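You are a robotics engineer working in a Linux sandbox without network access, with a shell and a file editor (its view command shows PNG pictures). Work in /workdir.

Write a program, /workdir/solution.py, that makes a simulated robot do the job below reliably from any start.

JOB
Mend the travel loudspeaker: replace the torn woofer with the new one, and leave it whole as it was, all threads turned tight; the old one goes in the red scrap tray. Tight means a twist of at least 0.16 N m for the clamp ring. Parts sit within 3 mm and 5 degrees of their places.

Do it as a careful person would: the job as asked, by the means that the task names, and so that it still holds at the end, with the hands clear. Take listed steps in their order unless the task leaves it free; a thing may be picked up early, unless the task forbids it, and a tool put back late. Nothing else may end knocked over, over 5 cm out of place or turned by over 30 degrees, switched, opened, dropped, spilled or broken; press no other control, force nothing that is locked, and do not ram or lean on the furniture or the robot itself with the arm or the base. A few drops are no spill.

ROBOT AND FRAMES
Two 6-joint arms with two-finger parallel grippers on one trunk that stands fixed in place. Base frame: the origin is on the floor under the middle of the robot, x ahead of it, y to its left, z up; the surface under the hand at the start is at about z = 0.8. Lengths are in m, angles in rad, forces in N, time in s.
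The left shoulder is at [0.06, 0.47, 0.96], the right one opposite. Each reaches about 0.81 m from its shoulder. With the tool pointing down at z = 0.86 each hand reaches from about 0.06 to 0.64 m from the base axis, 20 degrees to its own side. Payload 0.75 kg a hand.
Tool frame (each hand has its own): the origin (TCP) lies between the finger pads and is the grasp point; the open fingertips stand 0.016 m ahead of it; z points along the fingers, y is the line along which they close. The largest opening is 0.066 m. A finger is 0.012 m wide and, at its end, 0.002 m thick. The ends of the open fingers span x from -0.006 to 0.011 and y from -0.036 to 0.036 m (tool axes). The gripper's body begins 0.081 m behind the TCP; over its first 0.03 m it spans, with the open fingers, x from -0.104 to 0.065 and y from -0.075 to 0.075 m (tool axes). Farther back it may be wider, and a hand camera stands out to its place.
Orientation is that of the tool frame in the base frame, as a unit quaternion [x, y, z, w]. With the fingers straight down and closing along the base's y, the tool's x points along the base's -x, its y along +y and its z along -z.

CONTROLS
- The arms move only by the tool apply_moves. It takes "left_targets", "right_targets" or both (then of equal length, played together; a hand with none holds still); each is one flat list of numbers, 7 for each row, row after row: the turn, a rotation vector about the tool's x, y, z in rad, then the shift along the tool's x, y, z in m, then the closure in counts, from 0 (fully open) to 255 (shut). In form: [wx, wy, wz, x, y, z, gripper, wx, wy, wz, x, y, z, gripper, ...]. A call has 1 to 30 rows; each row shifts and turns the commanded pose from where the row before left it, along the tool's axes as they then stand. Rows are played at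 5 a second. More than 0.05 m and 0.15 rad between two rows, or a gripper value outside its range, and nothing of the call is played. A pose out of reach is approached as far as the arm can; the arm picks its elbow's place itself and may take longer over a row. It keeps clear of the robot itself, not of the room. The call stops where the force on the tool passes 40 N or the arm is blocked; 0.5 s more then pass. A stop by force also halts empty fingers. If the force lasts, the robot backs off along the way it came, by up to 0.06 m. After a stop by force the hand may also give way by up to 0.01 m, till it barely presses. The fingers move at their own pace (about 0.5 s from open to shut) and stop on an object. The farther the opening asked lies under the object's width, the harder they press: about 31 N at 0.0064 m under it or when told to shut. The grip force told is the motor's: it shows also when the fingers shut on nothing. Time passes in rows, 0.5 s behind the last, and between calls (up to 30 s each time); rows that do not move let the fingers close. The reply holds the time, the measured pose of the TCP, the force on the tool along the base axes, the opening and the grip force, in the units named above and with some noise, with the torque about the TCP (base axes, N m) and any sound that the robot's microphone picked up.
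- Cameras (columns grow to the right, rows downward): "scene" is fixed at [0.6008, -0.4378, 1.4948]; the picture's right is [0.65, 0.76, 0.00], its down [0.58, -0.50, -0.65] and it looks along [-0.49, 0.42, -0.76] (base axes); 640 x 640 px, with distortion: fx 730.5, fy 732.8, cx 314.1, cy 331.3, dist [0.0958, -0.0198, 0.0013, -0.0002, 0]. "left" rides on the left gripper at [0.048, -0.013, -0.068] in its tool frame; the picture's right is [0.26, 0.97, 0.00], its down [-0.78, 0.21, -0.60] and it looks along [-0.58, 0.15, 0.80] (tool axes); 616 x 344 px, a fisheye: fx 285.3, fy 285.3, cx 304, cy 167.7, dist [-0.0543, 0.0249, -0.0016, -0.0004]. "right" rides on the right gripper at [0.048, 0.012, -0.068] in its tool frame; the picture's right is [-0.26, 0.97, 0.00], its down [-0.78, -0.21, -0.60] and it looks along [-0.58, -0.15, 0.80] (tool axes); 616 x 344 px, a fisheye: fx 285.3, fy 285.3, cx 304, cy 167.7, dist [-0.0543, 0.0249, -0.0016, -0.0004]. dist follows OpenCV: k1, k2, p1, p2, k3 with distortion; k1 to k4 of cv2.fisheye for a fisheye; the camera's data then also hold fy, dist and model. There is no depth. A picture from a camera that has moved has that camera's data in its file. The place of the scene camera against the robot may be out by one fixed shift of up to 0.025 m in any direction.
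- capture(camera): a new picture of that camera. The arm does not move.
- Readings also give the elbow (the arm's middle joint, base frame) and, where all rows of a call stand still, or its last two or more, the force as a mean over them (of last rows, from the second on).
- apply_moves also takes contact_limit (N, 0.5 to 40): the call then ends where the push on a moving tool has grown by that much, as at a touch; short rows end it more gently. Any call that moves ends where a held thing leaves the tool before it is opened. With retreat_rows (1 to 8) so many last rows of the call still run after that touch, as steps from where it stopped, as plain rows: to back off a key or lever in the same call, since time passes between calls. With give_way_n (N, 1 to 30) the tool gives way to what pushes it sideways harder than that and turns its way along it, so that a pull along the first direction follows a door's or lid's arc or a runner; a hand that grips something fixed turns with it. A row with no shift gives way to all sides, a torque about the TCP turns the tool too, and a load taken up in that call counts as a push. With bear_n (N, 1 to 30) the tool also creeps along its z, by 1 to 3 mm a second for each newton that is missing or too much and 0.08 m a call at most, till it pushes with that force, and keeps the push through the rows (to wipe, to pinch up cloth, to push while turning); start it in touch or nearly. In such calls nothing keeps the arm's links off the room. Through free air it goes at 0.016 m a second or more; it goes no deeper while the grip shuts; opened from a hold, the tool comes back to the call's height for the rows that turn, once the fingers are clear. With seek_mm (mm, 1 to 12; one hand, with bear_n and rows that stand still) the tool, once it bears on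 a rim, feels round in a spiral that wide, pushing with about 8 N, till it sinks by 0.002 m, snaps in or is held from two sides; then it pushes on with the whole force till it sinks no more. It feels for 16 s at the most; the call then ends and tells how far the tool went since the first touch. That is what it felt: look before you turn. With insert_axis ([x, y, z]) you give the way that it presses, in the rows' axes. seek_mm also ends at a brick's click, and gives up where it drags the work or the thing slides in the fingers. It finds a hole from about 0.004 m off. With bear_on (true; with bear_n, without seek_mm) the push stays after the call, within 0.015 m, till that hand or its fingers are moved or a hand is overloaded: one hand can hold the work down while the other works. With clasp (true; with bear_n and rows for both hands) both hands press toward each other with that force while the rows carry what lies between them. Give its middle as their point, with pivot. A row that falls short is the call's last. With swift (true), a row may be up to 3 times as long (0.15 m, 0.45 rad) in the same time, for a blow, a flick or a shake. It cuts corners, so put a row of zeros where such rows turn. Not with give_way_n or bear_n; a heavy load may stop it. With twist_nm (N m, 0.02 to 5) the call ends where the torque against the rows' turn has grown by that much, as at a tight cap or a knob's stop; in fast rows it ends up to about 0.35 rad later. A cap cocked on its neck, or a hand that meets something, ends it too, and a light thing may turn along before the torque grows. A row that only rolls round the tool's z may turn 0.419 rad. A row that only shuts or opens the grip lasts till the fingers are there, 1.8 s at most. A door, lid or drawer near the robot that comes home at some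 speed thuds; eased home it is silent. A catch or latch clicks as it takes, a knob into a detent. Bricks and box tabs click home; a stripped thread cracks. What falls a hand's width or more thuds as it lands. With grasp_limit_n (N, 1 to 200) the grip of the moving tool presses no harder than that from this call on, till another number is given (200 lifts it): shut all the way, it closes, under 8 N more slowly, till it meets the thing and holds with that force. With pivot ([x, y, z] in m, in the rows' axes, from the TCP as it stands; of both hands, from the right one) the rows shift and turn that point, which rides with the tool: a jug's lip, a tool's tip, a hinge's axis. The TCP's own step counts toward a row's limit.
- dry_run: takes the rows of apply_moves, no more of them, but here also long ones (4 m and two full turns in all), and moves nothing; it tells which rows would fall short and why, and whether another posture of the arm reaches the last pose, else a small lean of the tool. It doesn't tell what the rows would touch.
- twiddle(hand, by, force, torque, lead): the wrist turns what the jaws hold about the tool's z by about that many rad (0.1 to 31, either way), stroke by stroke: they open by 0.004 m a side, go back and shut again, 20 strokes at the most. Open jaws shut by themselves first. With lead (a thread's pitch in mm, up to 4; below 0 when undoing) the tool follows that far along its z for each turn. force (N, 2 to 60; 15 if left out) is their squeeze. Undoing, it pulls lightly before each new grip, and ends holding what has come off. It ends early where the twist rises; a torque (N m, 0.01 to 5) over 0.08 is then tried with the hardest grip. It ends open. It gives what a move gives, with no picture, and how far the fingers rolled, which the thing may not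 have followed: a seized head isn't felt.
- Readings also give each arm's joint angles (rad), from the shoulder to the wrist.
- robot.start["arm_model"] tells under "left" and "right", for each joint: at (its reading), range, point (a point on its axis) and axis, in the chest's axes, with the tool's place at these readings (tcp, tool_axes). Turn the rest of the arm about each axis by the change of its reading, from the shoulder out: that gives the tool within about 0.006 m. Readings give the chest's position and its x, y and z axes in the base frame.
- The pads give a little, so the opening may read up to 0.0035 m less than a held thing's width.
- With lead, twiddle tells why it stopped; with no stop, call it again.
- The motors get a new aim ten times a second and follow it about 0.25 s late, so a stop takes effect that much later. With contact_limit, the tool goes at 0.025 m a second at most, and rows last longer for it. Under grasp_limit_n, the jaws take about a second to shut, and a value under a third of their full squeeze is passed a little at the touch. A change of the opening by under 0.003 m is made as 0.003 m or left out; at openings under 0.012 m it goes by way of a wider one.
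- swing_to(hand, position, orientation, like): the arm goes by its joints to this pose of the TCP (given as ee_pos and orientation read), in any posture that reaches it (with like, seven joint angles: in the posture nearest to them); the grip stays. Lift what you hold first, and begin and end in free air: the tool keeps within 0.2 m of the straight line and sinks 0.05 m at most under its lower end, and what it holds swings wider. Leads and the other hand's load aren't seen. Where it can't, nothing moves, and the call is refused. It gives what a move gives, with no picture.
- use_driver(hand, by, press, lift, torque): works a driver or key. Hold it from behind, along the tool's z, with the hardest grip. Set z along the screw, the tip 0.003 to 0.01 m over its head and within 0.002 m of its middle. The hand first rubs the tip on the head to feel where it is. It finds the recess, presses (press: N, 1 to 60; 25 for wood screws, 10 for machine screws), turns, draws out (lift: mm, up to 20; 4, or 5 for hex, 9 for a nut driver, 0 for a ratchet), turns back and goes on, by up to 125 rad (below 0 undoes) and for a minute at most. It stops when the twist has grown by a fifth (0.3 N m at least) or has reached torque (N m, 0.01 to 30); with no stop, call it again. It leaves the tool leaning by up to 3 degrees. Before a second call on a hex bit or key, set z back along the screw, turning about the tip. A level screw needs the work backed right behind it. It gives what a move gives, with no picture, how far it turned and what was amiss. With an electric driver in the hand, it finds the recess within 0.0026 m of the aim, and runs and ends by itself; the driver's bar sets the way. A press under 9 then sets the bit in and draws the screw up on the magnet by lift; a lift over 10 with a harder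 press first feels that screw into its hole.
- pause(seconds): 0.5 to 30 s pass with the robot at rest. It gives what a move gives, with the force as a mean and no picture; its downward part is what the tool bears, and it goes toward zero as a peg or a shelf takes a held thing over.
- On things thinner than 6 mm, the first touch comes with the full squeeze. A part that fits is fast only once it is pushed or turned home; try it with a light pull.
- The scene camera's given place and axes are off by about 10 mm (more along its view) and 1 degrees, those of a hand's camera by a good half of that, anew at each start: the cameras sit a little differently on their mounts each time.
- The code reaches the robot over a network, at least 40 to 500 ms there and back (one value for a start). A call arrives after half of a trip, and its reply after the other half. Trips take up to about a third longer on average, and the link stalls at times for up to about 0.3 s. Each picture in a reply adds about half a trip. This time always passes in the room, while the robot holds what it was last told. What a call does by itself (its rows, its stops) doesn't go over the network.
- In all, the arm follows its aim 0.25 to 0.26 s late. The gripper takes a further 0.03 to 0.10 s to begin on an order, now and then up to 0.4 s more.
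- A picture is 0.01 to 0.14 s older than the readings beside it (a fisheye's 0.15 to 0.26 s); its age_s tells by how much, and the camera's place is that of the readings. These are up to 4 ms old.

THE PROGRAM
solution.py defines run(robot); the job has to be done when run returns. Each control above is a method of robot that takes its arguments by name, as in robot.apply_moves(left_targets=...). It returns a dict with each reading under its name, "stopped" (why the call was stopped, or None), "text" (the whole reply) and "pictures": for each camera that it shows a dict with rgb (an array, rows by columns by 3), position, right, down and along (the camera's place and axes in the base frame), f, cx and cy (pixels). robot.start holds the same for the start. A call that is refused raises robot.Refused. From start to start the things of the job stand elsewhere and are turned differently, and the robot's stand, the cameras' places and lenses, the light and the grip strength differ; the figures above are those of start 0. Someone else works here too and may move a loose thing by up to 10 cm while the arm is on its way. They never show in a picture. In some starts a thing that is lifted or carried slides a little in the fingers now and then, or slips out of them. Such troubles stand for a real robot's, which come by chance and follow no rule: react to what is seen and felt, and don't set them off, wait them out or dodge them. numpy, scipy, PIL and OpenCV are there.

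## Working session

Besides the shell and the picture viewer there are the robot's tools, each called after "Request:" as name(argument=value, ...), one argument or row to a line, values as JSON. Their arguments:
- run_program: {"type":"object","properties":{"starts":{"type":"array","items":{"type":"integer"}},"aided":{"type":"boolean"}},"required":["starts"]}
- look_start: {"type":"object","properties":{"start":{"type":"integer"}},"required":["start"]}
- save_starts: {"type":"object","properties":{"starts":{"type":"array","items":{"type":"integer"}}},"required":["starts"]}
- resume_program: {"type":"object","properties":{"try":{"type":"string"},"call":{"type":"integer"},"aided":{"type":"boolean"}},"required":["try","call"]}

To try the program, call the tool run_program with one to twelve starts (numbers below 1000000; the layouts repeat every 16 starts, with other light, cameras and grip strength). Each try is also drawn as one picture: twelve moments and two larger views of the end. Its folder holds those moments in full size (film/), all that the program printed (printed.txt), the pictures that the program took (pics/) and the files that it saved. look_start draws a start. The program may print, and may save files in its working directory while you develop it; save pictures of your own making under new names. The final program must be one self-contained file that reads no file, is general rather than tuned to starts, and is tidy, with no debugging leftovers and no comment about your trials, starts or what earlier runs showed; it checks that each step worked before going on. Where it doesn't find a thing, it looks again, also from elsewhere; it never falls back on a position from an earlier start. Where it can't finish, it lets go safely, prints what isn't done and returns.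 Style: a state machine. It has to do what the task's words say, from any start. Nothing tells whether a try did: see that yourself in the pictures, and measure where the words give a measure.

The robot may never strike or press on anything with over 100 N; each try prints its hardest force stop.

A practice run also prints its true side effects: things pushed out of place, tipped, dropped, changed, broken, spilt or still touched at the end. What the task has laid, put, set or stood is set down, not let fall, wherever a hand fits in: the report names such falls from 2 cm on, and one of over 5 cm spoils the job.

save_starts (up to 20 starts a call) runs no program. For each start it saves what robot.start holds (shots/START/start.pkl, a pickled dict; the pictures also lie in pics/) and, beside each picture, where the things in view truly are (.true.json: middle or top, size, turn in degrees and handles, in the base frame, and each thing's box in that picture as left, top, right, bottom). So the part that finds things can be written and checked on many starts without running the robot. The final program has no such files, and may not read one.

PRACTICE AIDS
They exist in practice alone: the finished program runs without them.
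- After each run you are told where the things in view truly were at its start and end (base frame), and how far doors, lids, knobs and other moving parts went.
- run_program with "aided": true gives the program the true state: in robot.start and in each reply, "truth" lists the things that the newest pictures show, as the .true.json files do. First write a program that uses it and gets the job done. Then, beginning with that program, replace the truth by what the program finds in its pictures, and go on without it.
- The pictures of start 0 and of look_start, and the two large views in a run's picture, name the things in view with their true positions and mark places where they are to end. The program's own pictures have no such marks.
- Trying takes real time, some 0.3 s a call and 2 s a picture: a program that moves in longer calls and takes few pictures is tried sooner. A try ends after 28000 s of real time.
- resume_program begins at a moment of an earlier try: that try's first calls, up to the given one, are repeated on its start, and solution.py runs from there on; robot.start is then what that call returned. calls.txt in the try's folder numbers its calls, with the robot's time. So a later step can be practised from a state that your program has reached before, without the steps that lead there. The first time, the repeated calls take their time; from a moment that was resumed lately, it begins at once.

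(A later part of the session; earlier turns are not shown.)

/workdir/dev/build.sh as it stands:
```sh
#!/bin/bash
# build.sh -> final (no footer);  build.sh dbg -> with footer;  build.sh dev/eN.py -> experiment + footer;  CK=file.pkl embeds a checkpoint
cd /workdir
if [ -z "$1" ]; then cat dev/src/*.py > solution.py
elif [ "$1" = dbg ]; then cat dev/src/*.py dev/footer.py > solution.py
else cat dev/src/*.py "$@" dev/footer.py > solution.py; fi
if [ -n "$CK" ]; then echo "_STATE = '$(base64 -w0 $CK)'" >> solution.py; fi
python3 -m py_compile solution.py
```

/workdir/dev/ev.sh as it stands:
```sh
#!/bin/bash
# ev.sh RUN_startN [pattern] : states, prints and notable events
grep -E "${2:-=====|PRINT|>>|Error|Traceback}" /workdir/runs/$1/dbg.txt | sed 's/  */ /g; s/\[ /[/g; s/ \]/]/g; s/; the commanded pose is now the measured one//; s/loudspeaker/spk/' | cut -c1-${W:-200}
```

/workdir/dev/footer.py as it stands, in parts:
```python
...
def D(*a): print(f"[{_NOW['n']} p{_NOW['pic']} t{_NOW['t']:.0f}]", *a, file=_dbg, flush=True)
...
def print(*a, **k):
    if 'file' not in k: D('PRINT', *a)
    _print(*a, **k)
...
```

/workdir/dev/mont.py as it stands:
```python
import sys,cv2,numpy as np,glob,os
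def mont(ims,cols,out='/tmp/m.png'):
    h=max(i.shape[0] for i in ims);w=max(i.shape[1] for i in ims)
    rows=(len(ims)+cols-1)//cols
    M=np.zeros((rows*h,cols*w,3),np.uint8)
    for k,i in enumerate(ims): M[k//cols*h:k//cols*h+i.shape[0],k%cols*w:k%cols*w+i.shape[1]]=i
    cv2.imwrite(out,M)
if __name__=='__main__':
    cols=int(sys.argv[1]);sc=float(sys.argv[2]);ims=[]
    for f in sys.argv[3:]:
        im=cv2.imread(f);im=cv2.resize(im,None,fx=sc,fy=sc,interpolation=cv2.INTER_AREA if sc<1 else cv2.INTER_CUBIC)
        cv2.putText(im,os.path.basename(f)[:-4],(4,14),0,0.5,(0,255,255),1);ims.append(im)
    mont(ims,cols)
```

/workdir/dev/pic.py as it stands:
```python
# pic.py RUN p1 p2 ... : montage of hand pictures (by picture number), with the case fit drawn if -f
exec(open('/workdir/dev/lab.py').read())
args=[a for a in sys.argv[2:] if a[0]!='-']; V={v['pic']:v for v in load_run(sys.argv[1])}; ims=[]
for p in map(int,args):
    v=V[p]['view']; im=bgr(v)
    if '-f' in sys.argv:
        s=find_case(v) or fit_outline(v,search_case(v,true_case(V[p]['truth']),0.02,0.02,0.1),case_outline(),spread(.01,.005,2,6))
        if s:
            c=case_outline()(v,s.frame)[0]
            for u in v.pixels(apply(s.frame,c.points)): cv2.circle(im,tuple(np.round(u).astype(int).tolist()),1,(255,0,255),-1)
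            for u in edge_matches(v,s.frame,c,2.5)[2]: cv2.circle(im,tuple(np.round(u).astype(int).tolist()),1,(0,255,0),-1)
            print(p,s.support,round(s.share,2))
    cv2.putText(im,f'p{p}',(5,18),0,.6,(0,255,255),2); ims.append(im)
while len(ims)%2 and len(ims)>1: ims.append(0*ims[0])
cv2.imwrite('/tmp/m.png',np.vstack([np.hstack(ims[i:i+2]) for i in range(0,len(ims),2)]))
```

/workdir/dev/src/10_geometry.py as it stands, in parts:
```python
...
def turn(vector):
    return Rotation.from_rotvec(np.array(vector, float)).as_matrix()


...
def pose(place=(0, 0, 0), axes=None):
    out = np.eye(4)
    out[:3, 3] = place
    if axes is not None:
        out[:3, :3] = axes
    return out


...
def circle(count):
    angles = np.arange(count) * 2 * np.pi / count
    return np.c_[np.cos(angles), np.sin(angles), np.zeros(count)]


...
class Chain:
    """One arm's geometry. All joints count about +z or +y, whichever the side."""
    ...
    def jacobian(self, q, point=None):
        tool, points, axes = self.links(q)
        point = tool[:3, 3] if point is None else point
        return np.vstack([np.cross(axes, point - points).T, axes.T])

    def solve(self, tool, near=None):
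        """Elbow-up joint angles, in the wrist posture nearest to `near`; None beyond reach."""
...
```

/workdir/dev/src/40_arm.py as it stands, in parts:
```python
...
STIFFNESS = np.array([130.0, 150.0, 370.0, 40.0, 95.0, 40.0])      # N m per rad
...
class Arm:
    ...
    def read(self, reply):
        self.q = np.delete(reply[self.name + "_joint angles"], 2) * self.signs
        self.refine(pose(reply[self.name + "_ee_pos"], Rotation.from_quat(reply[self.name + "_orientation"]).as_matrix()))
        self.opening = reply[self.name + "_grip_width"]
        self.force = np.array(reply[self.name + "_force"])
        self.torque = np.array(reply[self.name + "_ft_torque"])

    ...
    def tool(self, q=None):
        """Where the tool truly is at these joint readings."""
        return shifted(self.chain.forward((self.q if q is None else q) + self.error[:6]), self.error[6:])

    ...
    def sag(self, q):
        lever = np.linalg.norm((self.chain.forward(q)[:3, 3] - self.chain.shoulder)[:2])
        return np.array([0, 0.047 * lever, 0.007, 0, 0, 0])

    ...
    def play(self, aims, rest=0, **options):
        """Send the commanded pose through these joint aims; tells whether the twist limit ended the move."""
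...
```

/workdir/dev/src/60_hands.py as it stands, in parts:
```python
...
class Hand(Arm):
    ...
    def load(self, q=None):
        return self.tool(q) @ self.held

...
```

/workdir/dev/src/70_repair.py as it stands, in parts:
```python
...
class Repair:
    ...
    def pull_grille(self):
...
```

View /tmp/m.png

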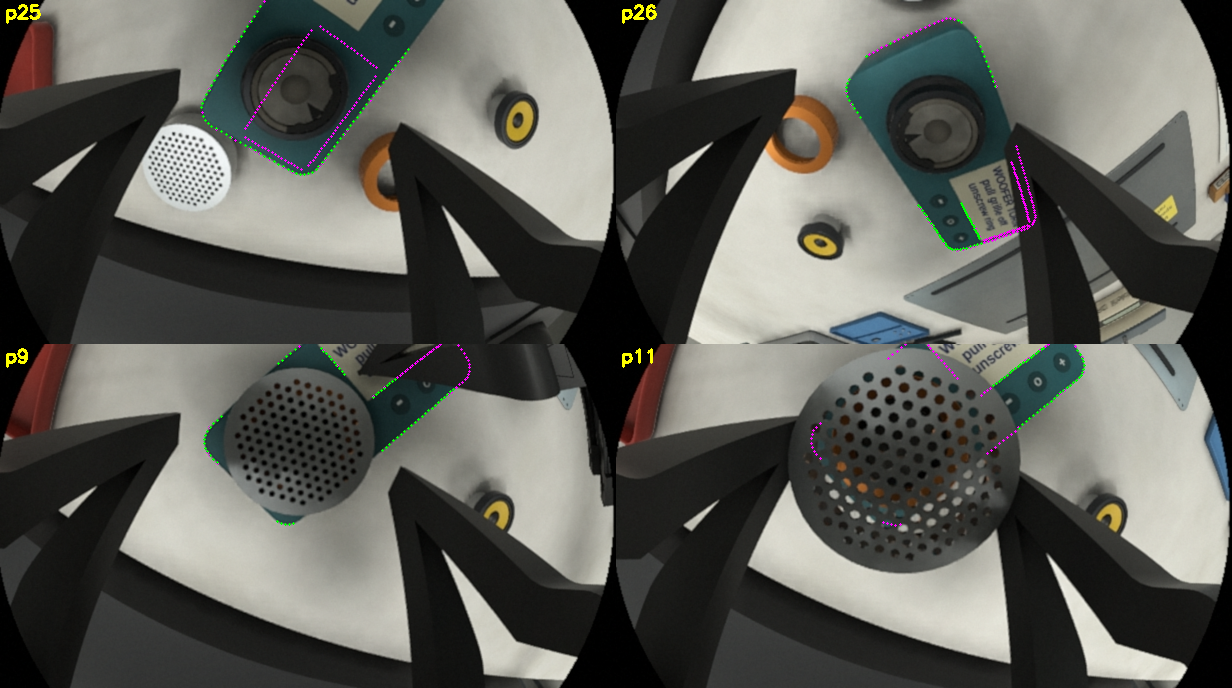

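```bash
cd /workdir; for s in 6 7 10; do echo "--- $s"; W=200 dev/ev.sh 051_start$s | sed 's/| new .*//' | awk '!s[substr($0,index($0,"]"))]++' | tail -n +3 | head -24; done
```

```text
--- 6
[19 p7 t56] ===== PULL_GRILLE spk [360 -162 824] y-75 t0 | grille [352 -132 852] y-75 t0 | ring [352 -132 851] y-75 t0 | torn [352 -132 843] y-75 t0 
[43 p10 t105] >> apply_moves ['heard: pop']
[58 p12 t141] ===== UNSCREW spk [360 -162 824] y-75 t0 | grille [393 -55 810] y-120 t0 | ring [352 -132 851] y-75 t0 | torn [352 -132 843] y-75 t0 
[158 p28 t328] ===== SCRAP spk [385 -122 824] y14 t0 | grille [393 -55 810] y-120 t0 | ring [272 -179 808] y154 t0 | torn [355 -129 843] y36 t0 
[179 p33 t361] ===== INSERT spk [385 -122 824] y14 t0 | grille [393 -55 810] y-120 t0 | ring [272 -179 808] y154 t0 | torn [327 36 816] y-33 t0 
[208 p39 t403] ===== SEAT_RING spk [385 -122 824] y14 t0 | grille [393 -55 810] y-120 t0 | ring [272 -179 808] y154 t0 | torn [327 36 816] y-33 t0 
[235 p45 t437] ===== TIGHTEN spk [385 -122 824] y14 t0 | grille [393 -55 810] y-120 t0 | ring [355 -130 856] y146 t0 | torn [327 36 816] y-33 t0 
[242 p46 t450] PRINT turn the clamp ring tight: the spk is not where it was
[246 p46 t454] ===== SEARCH spk [385 -122 824] y14 t0 | grille [393 -55 810] y-120 t0 | ring [355 -130 856] y146 t0 | torn [327 36 816] y-33 t0 
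[315 p57 t542] PRINT Not done: turn the clamp ring tight; set the grille on; press the grille home; check the work.
[315 p57 t542] ===== END spk [385 -122 824] y14 t0 | grille [393 -55 810] y-120 t0 | ring [355 -130 856] y146 t0 | torn [327 36 816] y-33 t0 
--- 7
[17 p7 t38] ===== PULL_GRILLE spk [281 -79 824] y-51 t0 | grille [261 -55 852] y-51 t0 | ring [261 -55 851] y-51 t0 | torn [262 -55 843] y-51 t0 
[36 p10 t80] >> apply_moves ['heard: pop']
[50 p12 t106] ===== UNSCREW spk [281 -79 824] y-51 t0 | grille [329 13 810] y1 t0 | ring [262 -55 851] y-51 t0 | torn [262 -55 843] y-51 t0 
[105 p19 t214] PRINT unscrew the clamp ring: the clamp ring is not where it was
[109 p19 t218] ===== SEARCH spk [281 -79 824] y-51 t0 | grille [329 13 810] y1 t0 | ring [261 -55 855] y-171 t0 | torn [261 -55 843] y-51 t0 
[110 p20 t218] ===== UNSCREW spk [281 -79 824] y-51 t0 | grille [329 13 810] y1 t0 | ring [261 -55 855] y-171 t0 | torn [261 -55 843] y-51 t0 
[142 p28 t262] ===== SCRAP spk [281 -79 824] y-51 t0 | grille [329 13 810] y1 t0 | ring [387 -59 808] y-18 t0 | torn [261 -55 843] y-51 t0 
[151 p30 t283] PRINT put the torn woofer in the scrap tray: the fingers have not closed on the torn woofer
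[175 p32 t316] ===== SCRAP spk [281 -78 824] y-45 t0 | grille [329 13 810] y1 t0 | ring [387 -59 808] y-18 t0 | torn [259 -56 843] y-44 t0 
[187 p35 t335] >> apply_moves ['stopped in row 15 (left hand): the held thing left the tool']
[187 p35 t335] PRINT put the torn woofer in the scrap tray: the left arm was stopped in row 15 (left hand): the held thing left the tool
[194 p35 t341] ===== SEARCH spk [280 -77 824] y-45 t0 | grille [329 13 810] y1 t0 | ring [387 -59 808] y-18 t0 | torn [279 110 820] y-149 t66 
[215 p44 t391] ===== SCRAP spk [280 -77 824] y-45 t0 | grille [329 13 810] y1 t0 | ring [387 -59 808] y-18 t0 | torn [279 110 820] y-149 t66 
[217 p45 t396] PRINT put the torn woofer in the scrap tray: the torn woofer is not where it was
[287 p68 t549] PRINT Not done: put the torn woofer in the scrap tray; put the new woofer in; set the clamp ring on its thread; turn the clamp ring tight; set the grille on; press the grille home; chec
[287 p68 t549] ===== END spk [280 -77 824] y-45 t0 | grille [329 13 810] y1 t0 | ring [387 -59 808] y-18 t0 | torn [279 110 820] y-149 t66 
--- 10
[17 p7 t37] ===== PULL_GRILLE spk [297 -164 824] y-97 t0 | grille [300 -133 852] y-97 t0 | ring [300 -133 851] y-97 t0 | torn [300 -133 843] y-97 t0 
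[41 p10 t88] >> apply_moves ['stopped in row 2 (left hand): the arm was blocked']
[41 p10 t88] PRINT pull the grille off: the left arm was stopped in row 2 (left hand): the arm was blocked
[51 p10 t105] ===== PULL_GRILLE spk [297 -164 824] y-97 t0 | grille [301 -133 852] y-97 t0 | ring [301 -133 851] y-97 t0 | torn [301 -133 843] y-97 t0 
[86 p13 t167] ===== PULL_GRILLE spk [298 -163 824] y-97 t0 | grille [302 -133 852] y-97 t0 | ring [302 -133 851] y-97 t0 | torn [302 -133 843] y-97 t0 
[120 p16 t228] ===== PULL_GRILLE spk [299 -163 824] y-97 t0 | grille [303 -132 852] y-97 t0 | ring [303 -132 851] y-97 t0 | torn [302 -132 843] y-97 t0 
[155 p19 t290] ===== PULL_GRILLE spk [299 -163 824] y-97 t0 | grille [303 -132 852] y-97 t0 | ring [303 -132 851] y-97 t0 | torn [303 -132 843] y-97 t0 
[189 p22 t351] ===== PULL_GRILLE spk [299 -163 824] y-97 t0 | grille [303 -132 852] y-96 t0 | ring [303 -132 851] y-97 t0 | torn [303 -132 843] y-97 t0 
[215 p25 t397] >> apply_moves ['stopped in row 2 (right hand): the force on the tool passed its limit at 43 N (the readings are from after the stop)']
[215 p25 t397] PRINT pull the grille off: the right arm was stopped in row 2 (right hand): the force on the tool passed its limit at 43 N (the readings are from after the stop)
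[226 p25 t420] PRINT Not done: pull the grille off; unscrew the clamp ring; put the torn woofer in the scrap tray; put the new woofer in; set the clamp ring on its thread; turn the clamp ring tight; s
[226 p25 t420] ===== END spk [302 -162 824] y-98 t0 | grille [307 -131 852] y-97 t0 | ring [307 -131 851] y-98 t0 | torn [307 -130 843] y-99 t0 
```

```bash
cd /workdir; W=160 dev/ev.sh 051_start10 'push|>>|=====' | head -24; python3 dev/calls.py 051_start10 30 42 left; echo; python3 dev/calls.py 051_start6 58 125 | grep -E 'look|Tz-?0\.[1-9]' | head -40
```

```text
[2 p0 t2] ===== SEARCH spk [297 -164 824] y-97 t0 | grille [300 -133 852] y-97 t0 | ring [300 -133 851] y-97 t0 | torn [300 -133 843] y-97 t0 | new [456 -228 81
[3 p1 t2] ===== CALIBRATE spk [297 -164 824] y-97 t0 | grille [300 -133 852] y-97 t0 | ring [300 -133 851] y-97 t0 | torn [300 -133 843] y-97 t0 | new [456 -228
[17 p7 t37] ===== PULL_GRILLE spk [297 -164 824] y-97 t0 | grille [300 -133 852] y-97 t0 | ring [300 -133 851] y-97 t0 | torn [300 -133 843] y-97 t0 | new [456 
[24 p8 t54] push right -22.0 F [-3.2 -1.4 28.7] z 857.0
[37 p10 t84] push left 8.0 F [1.4 -4.2 -7.3] z 860.2
[38 p10 t85] push left 12.0 F [2.2 -5.6 -10.3] z 860.2
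[39 p10 t86] push left 16.0 F [0.8 -4.6 -9.5] z 860.2
[40 p10 t87] push left 20.0 F [0.6 -4. -9.9] z 860.2
[41 p10 t88] >> apply_moves ['stopped in row 2 (left hand): the arm was blocked']
[51 p10 t105] ===== PULL_GRILLE spk [297 -164 824] y-97 t0 | grille [301 -133 852] y-97 t0 | ring [301 -133 851] y-97 t0 | torn [301 -133 843] y-97 t0 | new [45
[60 p11 t125] push right -22.0 F [-3.9 -0.7 26.3] z 856.9
[72 p13 t146] push left 8.0 F [-1.1 3.5 -10.6] z 860.9
[73 p13 t147] push left 12.0 F [0.4 -3.5 -12.7] z 860.9
[74 p13 t148] push left 16.0 F [1.1 -4. -15.6] z 861.3
[75 p13 t149] push left 20.0 F [0.8 -4.3 -19.] z 861.6
[76 p13 t150] >> apply_moves ['stopped in row 2 (left hand): the arm was blocked']
[86 p13 t167] ===== PULL_GRILLE spk [298 -163 824] y-97 t0 | grille [302 -133 852] y-97 t0 | ring [302 -133 851] y-97 t0 | torn [302 -133 843] y-97 t0 | new [45
[95 p14 t187] push right -22.0 F [-3.5 -1.2 26.3] z 856.5
[106 p16 t206] push left 8.0 F [0.8 -2.1 -11.8] z 860.6
[107 p16 t207] push left 12.0 F [1.2 -2.9 -12.9] z 860.7
[108 p16 t208] push left 16.0 F [1.6 -3.5 -14.6] z 860.7
[109 p16 t210] push left 20.0 F [1.3 -3.5 -19.2] z 861.0
[110 p16 t211] >> apply_moves ['stopped in row 2 (left hand): the arm was blocked']
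[120 p16 t228] ===== PULL_GRILLE spk [299 -163 824] y-97 t0 | grille [303 -132 852] y-97 t0 | ring [303 -132 851] y-97 t0 | torn [302 -132 843] y-97 t0 | new [4
30 look l louds [ 297 -164 824] y-97 t0 | grill [ 300 -133 852] y-97 t0 | ring [ 300 -133 851] y-97 t0 | torn [ 300 -133 843] y-97 t0 | new [ 456 -228 812] y34 t0
31 swing l n0 t75 p[ 302.4 -122.5 884.7] q5 -2.52 F[ 0 -1 1] Tz0.01 w66.0
32 apply l n9 t78 p[ 303.1 -122.4 861.5] q5 -2.49 F[0 0 1] Tz0.01 w66.0
33 apply l n2 t79 p[ 301.4 -121.5 856.8] q5 -2.50 F[ 0 -2 -1] Tz0.02 w66.0
34 apply l n2 t80 p[ 301.9 -121.8 857. ] q5 -2.50 F[ 0 1 -1] Tz-0.03 w66.0
35 apply l n1 t81 p[ 302.4 -121.9 857.4] q5 -2.49 F[0 0 1] Tz0.01 w57.2 {'grasp_limit_n': 4}
36 apply l n2 t82 p[ 302.3 -121.8 857.5] q5 -2.50 F[ 2 -4 -1] Tz0.01 w56.3 {'grasp_limit_n': 200}
37 apply l n2 t84 p[ 302.4 -121.8 857.8] q5 -2.50 F[ 1 -4 -7] Tz-0.06 w56.3
38 apply l n2 t85 p[ 302.4 -121.8 857.8] q5 -2.50 F[ 2 -6 -10] Tz0.04 w56.3
39 apply l n2 t86 p[ 302.5 -121.9 857.8] q5 -2.50 F[ 1 -5 -10] Tz0.01 w56.3
40 apply l n2 t87 p[ 302.8 -122.2 857.8] q5 -2.49 F[ 1 -4 -10] Tz0.00 w56.3
41 apply l n2 t88 p[ 303.3 -122. 857.9] q5 -2.49 F[0 2 0] Tz-0.09 w56.1 stopped in row 2 (left hand): the arm was blocked; the comma
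42 swing l n0 t89 p[ 303.2 -122. 857.9] q5 -2.49 F[0 1 0] Tz-0.07 w56.1

61 look r louds [ 360 -162 824] y-75 t0 | grill [393 -55 810] y-120 t0 | ring [ 352 -132 851] y-75 t0 | torn [ 352 -132 843] y-75 t0 | new [262 -66 812] y167 t0
69 look r louds [ 360 -161 824] y-75 t0
70 apply r n10 t166 p[ 351.3 -131.3 864. ] q5 2.47 F[-1 0 13] Tz-0.23 w49.2
71 apply r n4 t168 p[ 351.1 -131.3 863.9] q5 2.39 F[-1 1 13] Tz-0.19 w49.2
72 apply r n4 t169 p[ 351. -131.4 863.9] q5 2.30 F[-2 0 13] Tz-0.15 w49.2
81 look r louds [ 360 -161 824] y-74 t0 | ring [ 352 -132 852] y-121 t0 | torn [ 352 -132 843] y-74 t0
89 look r 
97 look r ring [ 352 -132 854] y-161 t0
105 look r ring [ 351 -132 854] y-161 t0 | torn [ 352 -132 844] y-74 t0
113 look r ring [ 351 -132 855] y160 t0 | torn [ 352 -132 843] y-74 t0
123 look r 
```

```bash
cd /workdir; python3 dev/calls.py 051_start7 142 190 | cut -c1-170;  python3 dev/pic.py 051_start7 19 29 30 45 
```

```text
142 apply r n9 t262 p[385.3 -52. 841.9] q5 -0.12 F[ 0 0 -2] Tz0.01 w66.0
143 apply r n24 t268 p[ 350.8 -469.9 1045.1] q5 -0.12 F[2 2 0] Tz-0.02 w66.0
144 apply l n26 t274 p[263.1 -47.4 897.5] q5 -1.42 F[-2 4 0] Tz0.05 w66.0
145 look l louds [281 -79 824] y-51 t0 | grill [329 13 810] y1 t0 | ring [387 -59 808] y-18 t0 | torn [261 -55 843] y-51 t0 | new [ 247 -197 812] y12 t0
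146 apply l n4 t276 p[263.3 -54.6 879.9] q5 -1.41 F[-1 3 2] Tz-0.02 w66.0
147 look l 
148 swing l n0 t277 p[263.3 -54.7 879.7] q5 -1.41 F[-1 2 0] Tz0.00 w66.0
149 apply l n6 t279 p[263.3 -54.3 864.5] q5 -1.41 F[0 1 1] Tz0.01 w66.0
150 apply l n1 t282 p[263.1 -54. 860.7] q5 -1.41 F[ 2 -3 3] Tz0.01 w42.7 {'grasp_limit_n': 4}
151 apply l n2 t283 p[263.2 -54. 860.6] q5 -1.41 F[ 2 -4 6] Tz-0.01 w42.2 {'grasp_limit_n': 200}
152 swing l n0 t284 p[263.2 -54. 860.5] q5 -1.41 F[ 3 -5 4] Tz-0.05 w42.2
153 apply l n2 t285 p[263.2 -54.1 860.6] q5 -1.41 F[-1 5 1] Tz-0.02 w42.2
154 apply l n1 t286 p[263.2 -54.1 860.5] q5 -1.41 F[-1 2 0] Tz0.04 w46.2 {'grasp_limit_n': 200}
155 apply l n1 t287 p[263.2 -54.1 860.4] q5 -1.41 F[-1 2 0] Tz-0.01 w66.0 {'grasp_limit_n': 200}
156 apply l n9 t290 p[263.3 -53.9 888.3] q5 -1.42 F[ 0 0 -1] Tz0.01 w66.0
157 swing r n0 t290 p[ 349.8 -470.2 1045.7] q5 -0.12 F[1 1 0] Tz-0.02 w66.0
158 apply l n1 t291 p[263.4 -54.3 889.1] q5 -1.42 F[ 1 -2 -1] Tz0.00 w66.0 {'grasp_limit_n': 200}
159 apply r n1 t292 p[ 349.8 -470.2 1045.7] q5 -0.12 F[1 0 0] Tz0.00 w66.0 {'grasp_limit_n': 200}
160 apply l n30 t299 p[270.3 -50.9 896. ] q5 1.64 F[-1 0 1] Tz-0.02 w66.0
161 look l 
162 apply l n2 t300 p[267.8 -52.5 877. ] q5 1.63 F[0 2 1] Tz0.01 w66.0
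163 look l 
164 swing l n0 t302 p[267.3 -52. 875.6] q5 1.63 F[ 1 -1 1] Tz0.01 w66.0
165 apply l n6 t303 p[268.2 -51. 864. ] q5 1.63 F[ 0 -1 1] Tz-0.01 w66.0
166 apply l n1 t306 p[268.5 -49.9 859.7] q5 1.62 F[-1 2 2] Tz-0.06 w42.7 {'grasp_limit_n': 4}
167 apply l n2 t307 p[268.3 -50.1 859.5] q5 1.61 F[ 0 -1 0] Tz-0.09 w41.6 {'grasp_limit_n': 200}
168 swing l n0 t308 p[268.3 -50.1 859.4] q5 1.61 F[ 0 -2 -1] Tz0.01 w41.6
169 apply l n2 t309 p[268.4 -50.2 859.6] q5 1.61 F[-3 6 0] Tz0.01 w41.6
170 apply l n1 t310 p[268.8 -50. 859.6] q5 1.61 F[-2 4 -1] Tz0.01 w45.5 {'grasp_limit_n': 200}
171 apply l n1 t311 p[268.6 -50.1 859.6] q5 1.61 F[-2 1 1] Tz0.03 w66.0 {'grasp_limit_n': 200}
172 apply l n9 t314 p[268.5 -49.6 884.9] q5 1.62 F[ 0 -1 -2] Tz0.01 w66.0
173 swing r n0 t314 p[ 349.5 -470.5 1046.7] q5 -0.12 F[1 1 1] Tz0.01 w66.0
174 apply l n1 t315 p[268.6 -49.6 886. ] q5 1.62 F[ 0 -1 -2] Tz0.01 w66.0 {'grasp_limit_n': 200}
175 apply r n1 t316 p[ 349.5 -470.5 1046.7] q5 -0.12 F[-1 0 0] Tz0.00 w66.0 {'grasp_limit_n': 200}
176 apply l n5 t318 p[268.5 -51.6 896.8] q5 1.64 F[ 1 -1 2] Tz-0.02 w66.0
177 look l louds [281 -78 824] y-45 t0 | torn [259 -56 843] y-44 t0
178 apply l n4 t320 p[266.6 -52.9 879.7] q5 1.64 F[ 0 -1 2] Tz0.00 w66.0
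179 look l 
180 swing l n0 t321 p[266.8 -53. 878.7] q5 1.64 F[ 1 -1 2] Tz-0.01 w66.0
181 apply l n6 t323 p[266.8 -53.4 866.5] q5 1.63 F[0 0 2] Tz0.01 w66.0
182 apply l n2 t324 p[265.9 -51.8 864.9] q5 1.63 F[ 0 -1 0] Tz0.02 w66.0
183 apply l n1 t327 p[265.8 -51.5 864.9] q5 1.63 F[ 0 -1 1] Tz-0.02 w39.4 {'grasp_limit_n': 4}
184 apply l n2 t328 p[265.8 -51.5 864.9] q5 1.63 F[0 0 0] Tz0.03 w38.5 {'grasp_limit_n': 200}
185 apply l n9 t330 p[265.8 -50.8 890. ] q5 1.65 F[ 0 0 -2] Tz-0.02 w38.5
186 look l louds [280 -77 824] y-45 t0 | torn [258 -55 869] y-44 t1
187 apply l n17 t335 p[304.5 126.4 873.7] q5 0.26 F[-1 1 -1] Tz0.01 w0.0 stopped in row 15 (left hand): the held thing left the tool;
188 swing l n0 t336 p[304.5 126.3 873.8] q5 0.26 F[0 0 0] Tz0.00 w0.0
189 apply l n2 t337 p[304.5 126.3 873.8] q5 0.26 F[-1 0 0] Tz0.02 w0.0
190 apply l n1 t338 p[304.5 126.3 873.7] q5 0.26 F[0 0 0] Tz0.00 w4.0 {'grasp_limit_n': 200}
```

View /tmp/m.png

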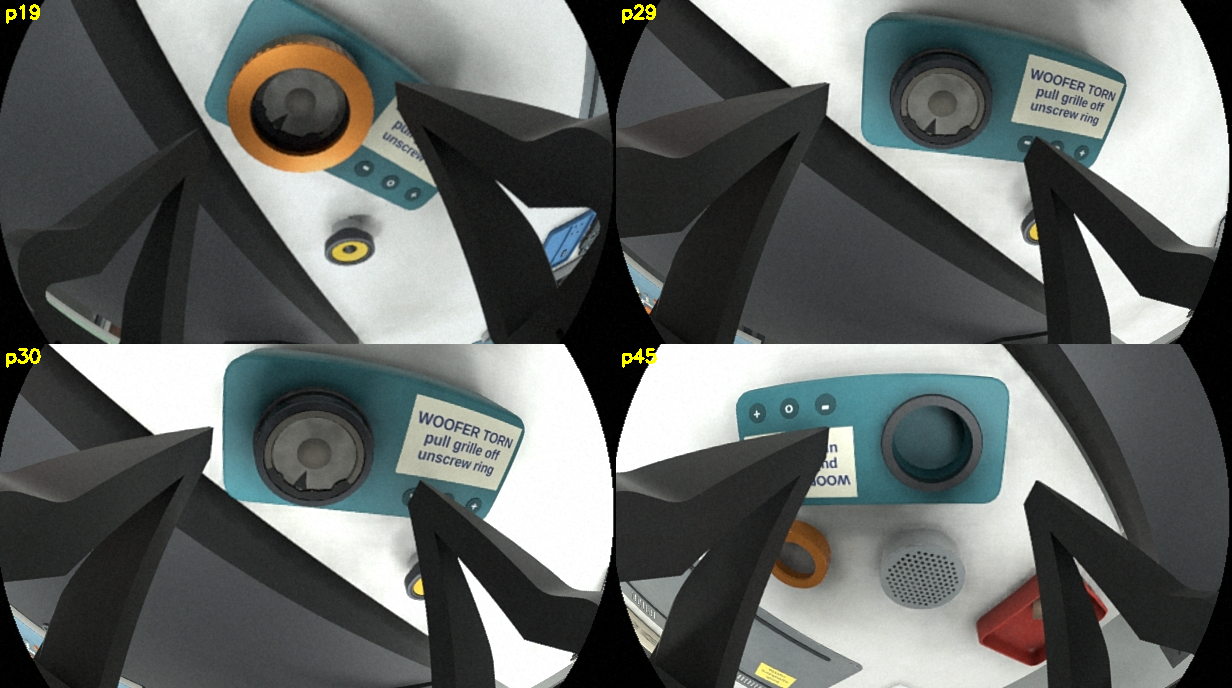

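```bash
cd /workdir; cat > /tmp/pulls.py <<'E'
import glob,re,pickle,numpy as np
for d in sorted(glob.glob('runs/04[3-9]*')+glob.glob('runs/05*')):
    try: L=open(d+'/dbg.txt').read().split('\n')
    except: continue
    LOG,V=pickle.load(open(d+'/log.pkl','rb'))
    first=int(L[0].split()[0][1:]); off=first if first>2 else 0
    seq=[];lev=None;hl=None
    for l in L:
        m=re.match(r'\[(\d+) .*push (\w+) (-?[\d.]+) F \[(.*)\] z ([\d.]+)',l)
        if m:
            n,arm,f=int(m[1]),m[2],float(m[3]);r=LOG[n-1-off][2];p=r[arm+'_ee_pos'];le=np.hypot(p[0]-.06,abs(p[1]-(.47 if arm=='left' else -.47)))
            fz=float(m[4].split()[2])
            if f>0: lev=le; seq.append(f'{f:.0f}:{-fz:.0f}')
            elif f<=-16 and 'PULL' in st: hl=le; seq.append(f'H{-f:.0f}:{fz:.0f}')
        if '=====' in l:
            if seq and lev: print(d[5:],f'L{lev:.2f} H{hl or 0:.2f}',' '.join(seq))
            seq=[];lev=None;st=l
        if 'pop' in l and '>>' in l: seq.append('POP')
        if 'blocked' in l and '>>' in l: seq.append('BLK')
        if 'its limit' in l and '>>' in l: seq.append('LIM')
E
python3 /tmp/pulls.py
cat > /tmp/sink.py <<'E'
import glob,pickle,numpy as np
out=[]
for d in sorted(glob.glob('runs/049*')+glob.glob('runs/05*')):
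    LOG,V=pickle.load(open(d+'/log.pkl','rb')); last=None; s=[]
    for m,k,r in LOG:
        if m=='capture': continue
        if k.get('grasp_limit_n')==4:
            a='left' if 'left_targets' in k else 'right'
            s.append(f"{(r[a+'_ee_pos'][2]-last[a+'_ee_pos'][2])*1e3:.1f}"+('*' if n>2 else ''))
        last=r; n=len(k.get('left_targets',k.get('right_targets',[])))//7
    print(d[5:],' '.join(s))
E
python3 /tmp/sink.py
```

```text
043_start1 L0.54 H0.50 H22:32 8:8 12:17 16:20 20:21 24:22 POP 28:15
043_start2 L0.62 H0.50 H22:30 POP 8:6
043_start3 L0.47 H0.64 H22:28 8:13 12:18 16:18 20:20 24:20 28:19 32:19
043_start5 L0.51 H0.52 H22:29 8:10 POP 12:6
049_start1 -0.9* 0.0 0.4 0.0 0.1 -0.6 1.5 0.3 -1.5 -0.3 -0.2 -0.1 -0.1 0.0
049_start2 0.6 -1.6 -0.6* -1.7* 0.4 0.1 -2.3 0.2 -0.3 -1.5* 0.0 -0.6* -0.3 0.3
049_start3 -1.1 -0.5 0.0* 0.3 -0.2
050_start0 -1.8* 0.7
050_start3 -0.2 -0.1 0.1 -2.5* 0.1 -3.3* -5.2 1.1 -0.1 0.0 -1.7* 0.2 -0.2 -0.3 -0.6*
050_start4 0.4 -0.9 -0.3 1.7 -3.7* -3.5* -2.5* -0.1 -4.2* 0.0 -4.0* -4.0* -3.4 -2.0 -0.9* 0.3
050_start5 0.2 -0.1 0.0 0.0 -1.7 -0.2 -1.6* -1.7* 0.2 0.4 0.4 -1.4 0.0 -0.1 -1.0
051_start10 0.4 -0.4 0.0 -0.1 -0.2 -0.7
051_start11 0.0 0.2 -1.4* -1.1 -1.1 -0.1 -1.4 -2.6 0.1 -2.2* -1.8* -0.1 -1.0 0.1 -0.3
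051_start6 -0.3 0.2 -0.3 0.0 -0.3 0.2 0.6 0.8 1.5
051_start7 -0.9* -1.9* -2.5* 0.0 -1.2* -3.8* -4.3* 0.0
051_start8 -0.3 0.3 0.0 -1.5 -1.1*
051_start9 -1.8 0.1 -2.9* -3.2 0.2 -1.4 -1.1Traceback (most recent call last):
  File "/tmp/pulls.py", line 11, in <module>
    n,arm,f=int(m[1]),m[2],float(m[3]);r=LOG[n-1-off][2];p=r[arm+'_ee_pos'];le=np.hypot(p[0]-.06,abs(p[1]-(.47 if arm=='left' else -.47)))
                                                           ~^^^^^^^^^^^^^^^
KeyError: 'right_ee_pos'
```

```bash
cd /workdir; sed -i 's/off=first if first>2 else 0/off=first if first>2 else 0; off=off if "ck_" not in "" else off/; s/r=LOG\[n-1-off\]\[2\];/r=next(x[2] for x in LOG[n-1-off::-1] if x[0]!="capture");/' /tmp/pulls.py; python3 /tmp/pulls.py | tail -n +5
cat > /tmp/sink2.py <<'E'
exec(open('/workdir/dev/lab.py').read())
np.set_printoptions(precision=0,suppress=True,linewidth=200)
def trace(run):
    LOG,V=pickle.load(open(f'runs/{run}/log.pkl','rb')); cmd={}; out=[]
    for i,(m,k,r) in enumerate(LOG,1):
        if m=='capture': out.append(None); continue
        if m=='swing_to': cmd[k['hand']]=pose(k['position'],Rotation.from_quat(k['orientation']).as_matrix()); a=k['hand']; n=0
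        else:
            a='left' if 'left_targets' in k else 'right'; rows=np.reshape(k[a+'_targets'],(-1,7)); n=len(rows)
            for w in rows: cmd[a]=cmd[a]@pose(w[3:6],turn(w[:3]))
        side=1 if a=='left' else -1; ch=Chain([.06,.47*side,.96]); q=np.delete(r[a+'_joint angles'],2)*np.array([-side,1,1,-side,1,-side])
        qc=ch.solve(cmd[a],q); out.append((i,m[:5],a[0],n,k.get('grasp_limit_n'),r['t'],np.array(r[a+'_ee_pos'])*1e3,(q-qc)*1e3 if qc is not None else None,r[a+'_force'][2],np.hypot(*(np.array(r[a+'_ee_pos'])-ch.shoulder)[:2])))
    return out
for run in sys.argv[1:]:
    o=[x for x in trace(run) if x]
    for j,x in enumerate(o):
        if x[4]==4 and x[6][2]-o[j-1][6][2]<-3.2:
            for y in o[j-2:j+2]: print(run[4:],*y[:5],f't{y[5]:.1f} z{y[6][2]:.1f}',y[7],f'F{y[8]:.0f} sag{47*y[9]:.0f}')
            print()
E
python3 /tmp/sink2.py 050_start3 050_start4 051_start7 | head -44
```

```text
048_start3 L0.48 H0.00 12:10 20:18 28:19 32:19 POP 12:6
049_start1 L0.54 H0.50 H22:27 8:9 12:16 16:21 H24:31 H26:35 POP 20:14
049_start2 L0.63 H0.50 H22:25 POP 8:5
049_start3 L0.47 H0.65 H22:24 8:12 12:16 16:18 H24:35 20:19 24:20 28:20 H26:33 H28:35 POP LIM
049_start3 L0.48 H0.64 H22:25 8:1 12:6 16:6
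049_start3 L0.48 H0.64 H22:32 8:2 12:5 16:7 H24:33 H26:36 20:2
049_start3 L0.48 H0.64 H22:30 8:3 12:6 16:9 H24:32 H26:36 20:1
049_start3 L0.48 H0.64 H22:28 8:2 12:6 16:7 H24:36 20:3
050_start0 L0.70 H0.39 H22:27 8:8 POP
050_start3 L0.47 H0.65 H22:25 8:11 12:17 16:16 20:19 24:17 H26:30 POP LIM
050_start4 L0.56 H0.70 H22:20 8:12 POP 12:4
050_start5 L0.51 H0.52 H22:29 8:5 12:12 POP 16:7
051_start10 L0.64 H0.37 H22:29 8:7 12:10 16:10 20:10 BLK
051_start10 L0.64 H0.37 H22:26 8:11 12:13 16:16 20:19 BLK
051_start10 L0.64 H0.37 H22:26 8:12 12:13 16:15 20:19 BLK
051_start10 L0.64 H0.37 H22:25 8:9 12:10 16:12 20:14 BLK
051_start10 L0.64 H0.37 H22:23 8:4 12:4 16:10 20:12 BLK
051_start10 L0.64 H0.37 H22:29 8:13 12:16 16:16 20:17 24:24 LIM
051_start11 L0.43 H0.60 H22:26 POP 8:3
051_start6 L0.66 H0.42 H22:23 POP 8:2
051_start7 L0.56 H0.44 H22:32 8:16 POP 12:5
051_start8 L0.57 H0.53 H22:28 8:13 POP 12:5
051_start9 L0.56 H0.67 H22:24 8:12 12:8 16:16 20:14 24:17 H26:35 LIM
051_start9 L0.56 H0.67 H22:29 8:10 12:18 16:19 20:20 24:22 H26:35 POP LIM
start3 144 swing l 0 None t256.4 z874.7 [-2.  4. 12.  2. -4.  0.] F-1 sag23
start3 145 apply l 5 None t258.0 z865.6 [-1.  2.  5. -1.  0.  2.] F1 sag23
start3 146 apply l 1 4 t260.9 z862.3 [-1.  7.  5.  1.  4. -0.] F-0 sag23
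start3 147 apply l 2 200 t261.9 z862.3 [-1.  7.  5. -1. -2. -0.] F0 sag23

start3 165 apply l 6 None t289.4 z839.5 [ -2.   2.  14.   7. -11.   1.] F2 sag29
start3 166 apply l 2 None t290.4 z837.6 [ 1. 29.  3.  0.  2.  2.] F-0 sag29
start3 167 apply l 1 4 t293.6 z832.4 [ 1. 29. 20. -3. -7.  2.] F-1 sag29
start3 168 apply l 2 200 t294.6 z835.4 [ 1. 29. 11. -2. -0.  2.] F-1 sag29

start4 113 swing l 0 None t225.2 z880.5 [-1. 42. 19.  3. -9.  1.] F-0 sag26
start4 114 apply l 6 None t227.0 z865.1 [-1.  1. 14. -0. -5.  1.] F1 sag26
start4 115 apply l 1 4 t228.8 z861.4 [-1.  8. 14. -2. -7.  3.] F5 sag26
start4 116 apply l 2 200 t229.8 z861.4 [-1.  8. 14. -2. -7.  3.] F6 sag26

start4 128 swing l 0 None t252.7 z881.5 [-3. 47.  3.  3.  4.  1.] F-0 sag26
start4 129 apply l 7 None t254.7 z865.1 [-2.  1. 18.  0. -9.  1.] F1 sag26
start4 130 apply l 1 4 t256.4 z861.6 [ -2.   6.  19.  -1. -10.   2.] F4 sag26
start4 131 apply l 2 200 t257.4 z861.5 [ -2.   6.  19.  -1. -10.   2.] F6 sag26

start4 202 swing l 0 None t354.5 z835.8 [-2. 12. -4.  2.  5. -2.] F2 sag25
start4 203 apply l 7 None t356.5 z819.3 [ 0.  3.  7.  0.  1. -4.] F2 sag25
start4 204 apply l 1 4 t358.3 z815.1 [ 0. 10. 10.  0. -6. -1.] F3 sag25
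start4 205 apply l 2 200 t359.3 z815.4 [ 0. 10. 10.  0. -2. -2.] F3 sag25

start4 244 swing l 0 None t415.4 z882.8 [-2.  6. 17.  2. -2.  1.] F0 sag26
start4 245 apply l 7 None t417.3 z866.1 [0. 8. 1. 2. 3. 1.] F1 sag26
start4 246 apply l 1 4 t419.1 z862.1 [  0.   8.  15.  -1. -10.   1.] F3 sag26
start4 247 apply l 2 200 t420.6 z862.0 [  0.   8.  15.  -1. -10.  -1.] F6 sag26

start4 259 swing l 0 None t444.5 z883.1 [-1. 24.  5. -0.  0. -0.] F1 sag26
start4 260 apply l 7 None t446.5 z865.6 [-1.  1. 11. -0. -4. -0.] F1 sag26
start4 261 apply l 1 4 t449.2 z861.6 [-1.  8. 11. -1. -4. -0.] F3 sag26
start4 262 apply l 2 200 t450.1 z861.6 [-1.  8. 11. -1. -3. -2.] F1 sag26

start4 279 apply l 2 None t479.4 z864.4 [ 1. 26. -8.  1.  8.  2.] F1 sag26
start4 280 apply l 2 None t480.4 z864.0 [  0.  27. -13.   1.  11.   2.] F1 sag26
start4 281 apply l 1 4 t482.2 z860.6 [-2. 27. -1.  1.  2.  2.] F-0 sag26
start4 282 apply l 2 200 t483.2 z860.7 [-2. 27. -1. -1.  6.  2.] F0 sag26

start7 148 swing l 0 None t276.9 z879.7 [ 3.  2. 16.  2. -4.  2.] F0 sag26
start7 149 apply l 6 None t278.7 z864.5 [ 1.  7.  6.  2. -3.  2.] F1 sag26
start7 150 apply l 1 4 t281.6 z860.7 [ 1. 11. 10.  2. -8.  2.] F3 sag26
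start7 151 apply l 2 200 t283.1 z860.6 [ 1. 11. 10.  2. -8.  2.] F6 sag26
```

```bash
cd /workdir
cat > dev/e40.py <<'E'


def wrench(arm, force, torque, point, rest=1):
    load = arm.chain.jacobian(arm.q + arm.error[:6], point).T @ np.r_[force, torque] / STIFFNESS
    arm.play([arm.q - arm.sag(arm.q) + load], rest)

def experiment(r):
    def prise(puller, holder, top):
        puller.heard = ""
        for P in (10, 14, 18):
            for name, f, t in [('plain', 0*X, 0*X), ('tz+', 0*X, .4*Z), ('tz-', 0*X, -.4*Z), ('tx+', 0*X, .6*X), ('tx-', 0*X, -.6*X), ('ty+', 0*X, .6*Y), ('ty-', 0*X, -.6*Y),
                               ('fx+', 7*X, 0*X), ('fx-', -7*X, 0*X), ('fy+', 7*Y, 0*X), ('fy-', -7*Y, 0*X)]:
                wrench(puller, Z * P + f, t, top)
                D('wig', P, name, puller.force, np.round(puller.torque * 100), round(puller.tool()[2, 3] * 1e3, 1), 'H', holder.force[2], puller.heard)
                if 'pop' in puller.heard: raise SystemExit
        raise SystemExit
    r.prise = prise
    try: r.pull_grille()
    except SystemExit: pass
E
CK=runs/051_start10/ck_0017_PULL_GRILLE.pkl dev/build.sh dev/e40.py
```

```text
(no output)
```

Request:
resume_program(
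  try="051_start10",
  call=17,
  aided=true,
)

```text
start 10: the program ran to its end; ended at 88 s after 24 calls; force stops 0; side effects: ts case is still touched; ts grille is still touched; picture: runs/052_start10/film.png
truly, at the start (base frame, m): travel loudspeaker middle [0.297, -0.164, 0.824], turned -97.0 degrees; new woofer middle [0.456, -0.228, 0.812], turned 34.0 degrees; clamp ring middle [0.3, -0.133, 0.851], turned -97.0 degrees; round grille middle [0.3, -0.133, 0.852], turned -97.0 degrees; torn woofer middle [0.3, -0.133, 0.843], turned -97.0 degrees; red scrap tray top [0.427, -0.083, 0.804], turned 130.0 degrees; scrap tray middle [0.427, -0.083, 0.812], turned 130.0 degrees; screw tray middle [0.6, -0.505, 0.804], turned -90.0 degrees; battery link middle [0.624, -0.539, 0.804], turned -82.0 degrees; index card middle [0.59, 0.065, 0.801], turned 0.0 degrees; bottom cover middle [0.651, -0.2, 0.802], turned -88.0 degrees; right-channel speaker middle [0.702, -0.492, 0.805], turned -90.0 degrees; fault note middle [0.66, -0.08, 0.802], turned -82.0 degrees; star driver middle [0.825, -0.445, 0.872], turned -90.0 degrees
truly, at the end (base frame, m): travel loudspeaker middle [0.297, -0.164, 0.824], turned -97.0 degrees; new woofer middle [0.456, -0.228, 0.812], turned 34.0 degrees; clamp ring middle [0.301, -0.133, 0.851], turned -97.0 degrees; round grille middle [0.301, -0.135, 0.863], turned -97.0 degrees; torn woofer middle [0.301, -0.133, 0.843], turned -97.0 degrees; red scrap tray top [0.427, -0.083, 0.804], turned 130.0 degrees; scrap tray middle [0.427, -0.083, 0.812], turned 130.0 degrees; bottom cover middle [0.651, -0.2, 0.802], turned -88.0 degrees; index card middle [0.59, 0.065, 0.801], turned 0.0 degrees
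```

```bash
cd /workdir; dev/ev.sh 052_start10 'wig|push'; cat dev/e39.py | head -5
```

```text
[24 p1 t53] push right -22.0 F [-4.1 -1.2 25.1] z 856.9
[36 p3 t82] wig 10 plain [0.4 2.5 -15.3] [-26. 2. -8.] 861.3 H 33.6 
[37 p3 t84] wig 10 tz+ [1.6 -3.5 -12.] [26. 3. -2.] 861.3 H 31.0 
[38 p3 t85] wig 10 tz- [2. -3.3 -10.5] [23. 19. 11.] 861.3 H 31.0 
[39 p3 t86] wig 10 tx+ [2.2 -3.1 -15.2] [-27. 25. 2.] 861.3 H 30.4 
[40 p3 t87] wig 10 tx- [0.8 0.6 -19.9] [-8. -11. -5.] 861.4 H 31.3 
[41 p3 t88] wig 10 ty+ [-0.1 0.2 -3.3] [24. 4. 4.] 871.3 H 31.0 pop
def experiment(r):
    c = r.cell; P = c.left; H = c.right; P.read(r.robot.start); H.read(r.robot.start); P.closure = 255.0; H.closure = 255.0
    P.relax(); H.relax(); H.push(-Z * 22); t0 = P.tool()
    def rep(tag):
        P.look(); T = _NOW['truth']; s = T['travel loudspeaker']; g = T['round grille']
```

```bash
cd /workdir; cat > dev/e40.py <<'E'


def experiment(r):
    def prise(puller, holder, top):
        puller.heard = ""
        for P in (4, 6, 8, 10, 12, 14, 16, 18, 20):
            rows = puller.chain.jacobian(puller.q + puller.error[:6], top).T / STIFFNESS[:, None]
            base = puller.q - puller.sag(puller.q)
            aims = [base + rows @ np.r_[Z * P, t] for t in np.r_[[0*X], np.repeat(circle(8), 2, axis=0) * 0.8, [0*X]]]
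            puller.play(aims, rest=1)
            D('wig', P, puller.force, np.round(puller.torque * 100), round(puller.tool()[2, 3] * 1e3, 1), 'H', holder.force[2], puller.heard)
            if 'pop' in puller.heard: raise SystemExit
        raise SystemExit
    r.prise = prise
    try: r.pull_grille()
    except SystemExit: pass
E
ls runs/050_start3/ck*PULL* runs/051_start9/ck*PULL* runs/049_start1/ck*PULL*; CK=runs/051_start10/ck_0017_PULL_GRILLE.pkl dev/build.sh dev/e40.py
```

```text
runs/049_start1/ck_0017_PULL_GRILLE.pkl
runs/050_start3/ck_0018_PULL_GRILLE.pkl
runs/051_start9/ck_0041_PULL_GRILLE.pkl
runs/051_start9/ck_0076_PULL_GRILLE.pkl
```

Request:
resume_program(
  try="051_start10",
  call=17,
  aided=true,
)

```text
start 10: the program ran to its end; ended at 87 s after 20 calls; force stops 0; side effects: ts case is still touched; ts grille is still touched; picture: runs/053_start10/film.png
truly, at the start (base frame, m): travel loudspeaker middle [0.297, -0.164, 0.824], turned -97.0 degrees; new woofer middle [0.456, -0.228, 0.812], turned 34.0 degrees; clamp ring middle [0.3, -0.133, 0.851], turned -97.0 degrees; round grille middle [0.3, -0.133, 0.852], turned -97.0 degrees; torn woofer middle [0.3, -0.133, 0.843], turned -97.0 degrees; red scrap tray top [0.427, -0.083, 0.804], turned 130.0 degrees; scrap tray middle [0.427, -0.083, 0.812], turned 130.0 degrees; screw tray middle [0.6, -0.505, 0.804], turned -90.0 degrees; battery link middle [0.624, -0.539, 0.804], turned -82.0 degrees; index card middle [0.59, 0.065, 0.801], turned 0.0 degrees; bottom cover middle [0.651, -0.2, 0.802], turned -88.0 degrees; right-channel speaker middle [0.702, -0.492, 0.805], turned -90.0 degrees; fault note middle [0.66, -0.08, 0.802], turned -82.0 degrees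; star driver middle [0.825, -0.445, 0.872], turned -90.0 degrees
truly, at the end (base frame, m): travel loudspeaker middle [0.297, -0.164, 0.824], turned -97.0 degrees; new woofer middle [0.456, -0.228, 0.812], turned 34.0 degrees; clamp ring middle [0.3, -0.133, 0.851], turned -97.0 degrees; round grille middle [0.3, -0.135, 0.857], turned -97.0 degrees; torn woofer middle [0.3, -0.133, 0.843], turned -97.0 degrees; red scrap tray top [0.427, -0.083, 0.804], turned 130.0 degrees; scrap tray middle [0.427, -0.083, 0.812], turned 130.0 degrees; bottom cover middle [0.651, -0.2, 0.802], turned -88.0 degrees; index card middle [0.59, 0.065, 0.801], turned 0.0 degrees
```

```bash
cd /workdir; dev/ev.sh 053_start10 'wig|push'; CK=$(ls runs/050_start3/ck*PULL* | head -1) dev/build.sh dev/e40.py
```

```text
[25 p1 t54] push right -22.0 F [-1.8 -1.6 28.] z 856.8
[37 p3 t86] wig 4 [-1.4 4.2 -4.1] [-10. 6. -6.] 866.0 H 32.0 pop
```

Request:
resume_program(
  try="050_start3",
  call=18,
  aided=true,
)

```text
start 3: the program ran to its end; ended at 82 s after 18 calls; force stops 0; side effects: ts case is still touched; ts grille is still touched; picture: runs/054_start3/film.png
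truly, at the start (base frame, m): travel loudspeaker middle [0.392, 0.09, 0.824], turned -43.0 degrees; new woofer middle [0.422, -0.028, 0.812], turned -83.0 degrees; clamp ring middle [0.369, 0.111, 0.851], turned -43.0 degrees; round grille middle [0.369, 0.111, 0.852], turned -43.0 degrees; torn woofer middle [0.369, 0.111, 0.843], turned -43.0 degrees; red scrap tray top [0.34, 0.24, 0.804], turned -87.0 degrees; scrap tray middle [0.34, 0.24, 0.812], turned -87.0 degrees; index card middle [0.59, 0.265, 0.801], turned 0.0 degrees; bottom cover middle [0.651, 0.0, 0.802], turned -88.0 degrees; rubber stamp middle [0.695, 0.235, 0.833], turned -90.0 degrees; fault note middle [0.66, 0.12, 0.802], turned -82.0 degrees; ink pad middle [0.75, 0.295, 0.805], turned -90.0 degrees; screw tray middle [0.6, -0.305, 0.804], turned -90.0 degrees
truly, at the end (base frame, m): travel loudspeaker middle [0.392, 0.09, 0.824], turned -43.0 degrees; new woofer middle [0.422, -0.028, 0.812], turned -83.0 degrees; clamp ring middle [0.369, 0.111, 0.851], turned -43.0 degrees; round grille middle [0.37, 0.111, 0.855], turned -45.0 degrees; torn woofer middle [0.369, 0.111, 0.843], turned -43.0 degrees; red scrap tray top [0.34, 0.24, 0.804], turned -87.0 degrees; scrap tray middle [0.34, 0.24, 0.812], turned -87.0 degrees; bottom cover middle [0.651, 0.0, 0.802], turned -88.0 degrees; index card middle [0.59, 0.265, 0.801], turned 0.0 degrees
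truly, parts that move: laptop lid turns from 0 (shut) to 125 (open) degrees: -0 at the start, -0 to -0 on the way, -0 at the end
```

```bash
cd /workdir; dev/ev.sh 054_start3 'wig|push'; CK=runs/051_start9/ck_0041_PULL_GRILLE.pkl dev/build.sh dev/e40.py
```

```text
[25 p1 t60] push right -22.0 F [-6.7 -5.2 25.8] z 854.7
[35 p3 t78] wig 4 [0. 0.2 -6.4] [-2. -7. -3.] 861.6 H 30.4 
[36 p3 t82] wig 6 [-3.1 3.4 -2.] [-8. -1. 1.] 863.8 H 29.8 pop
```

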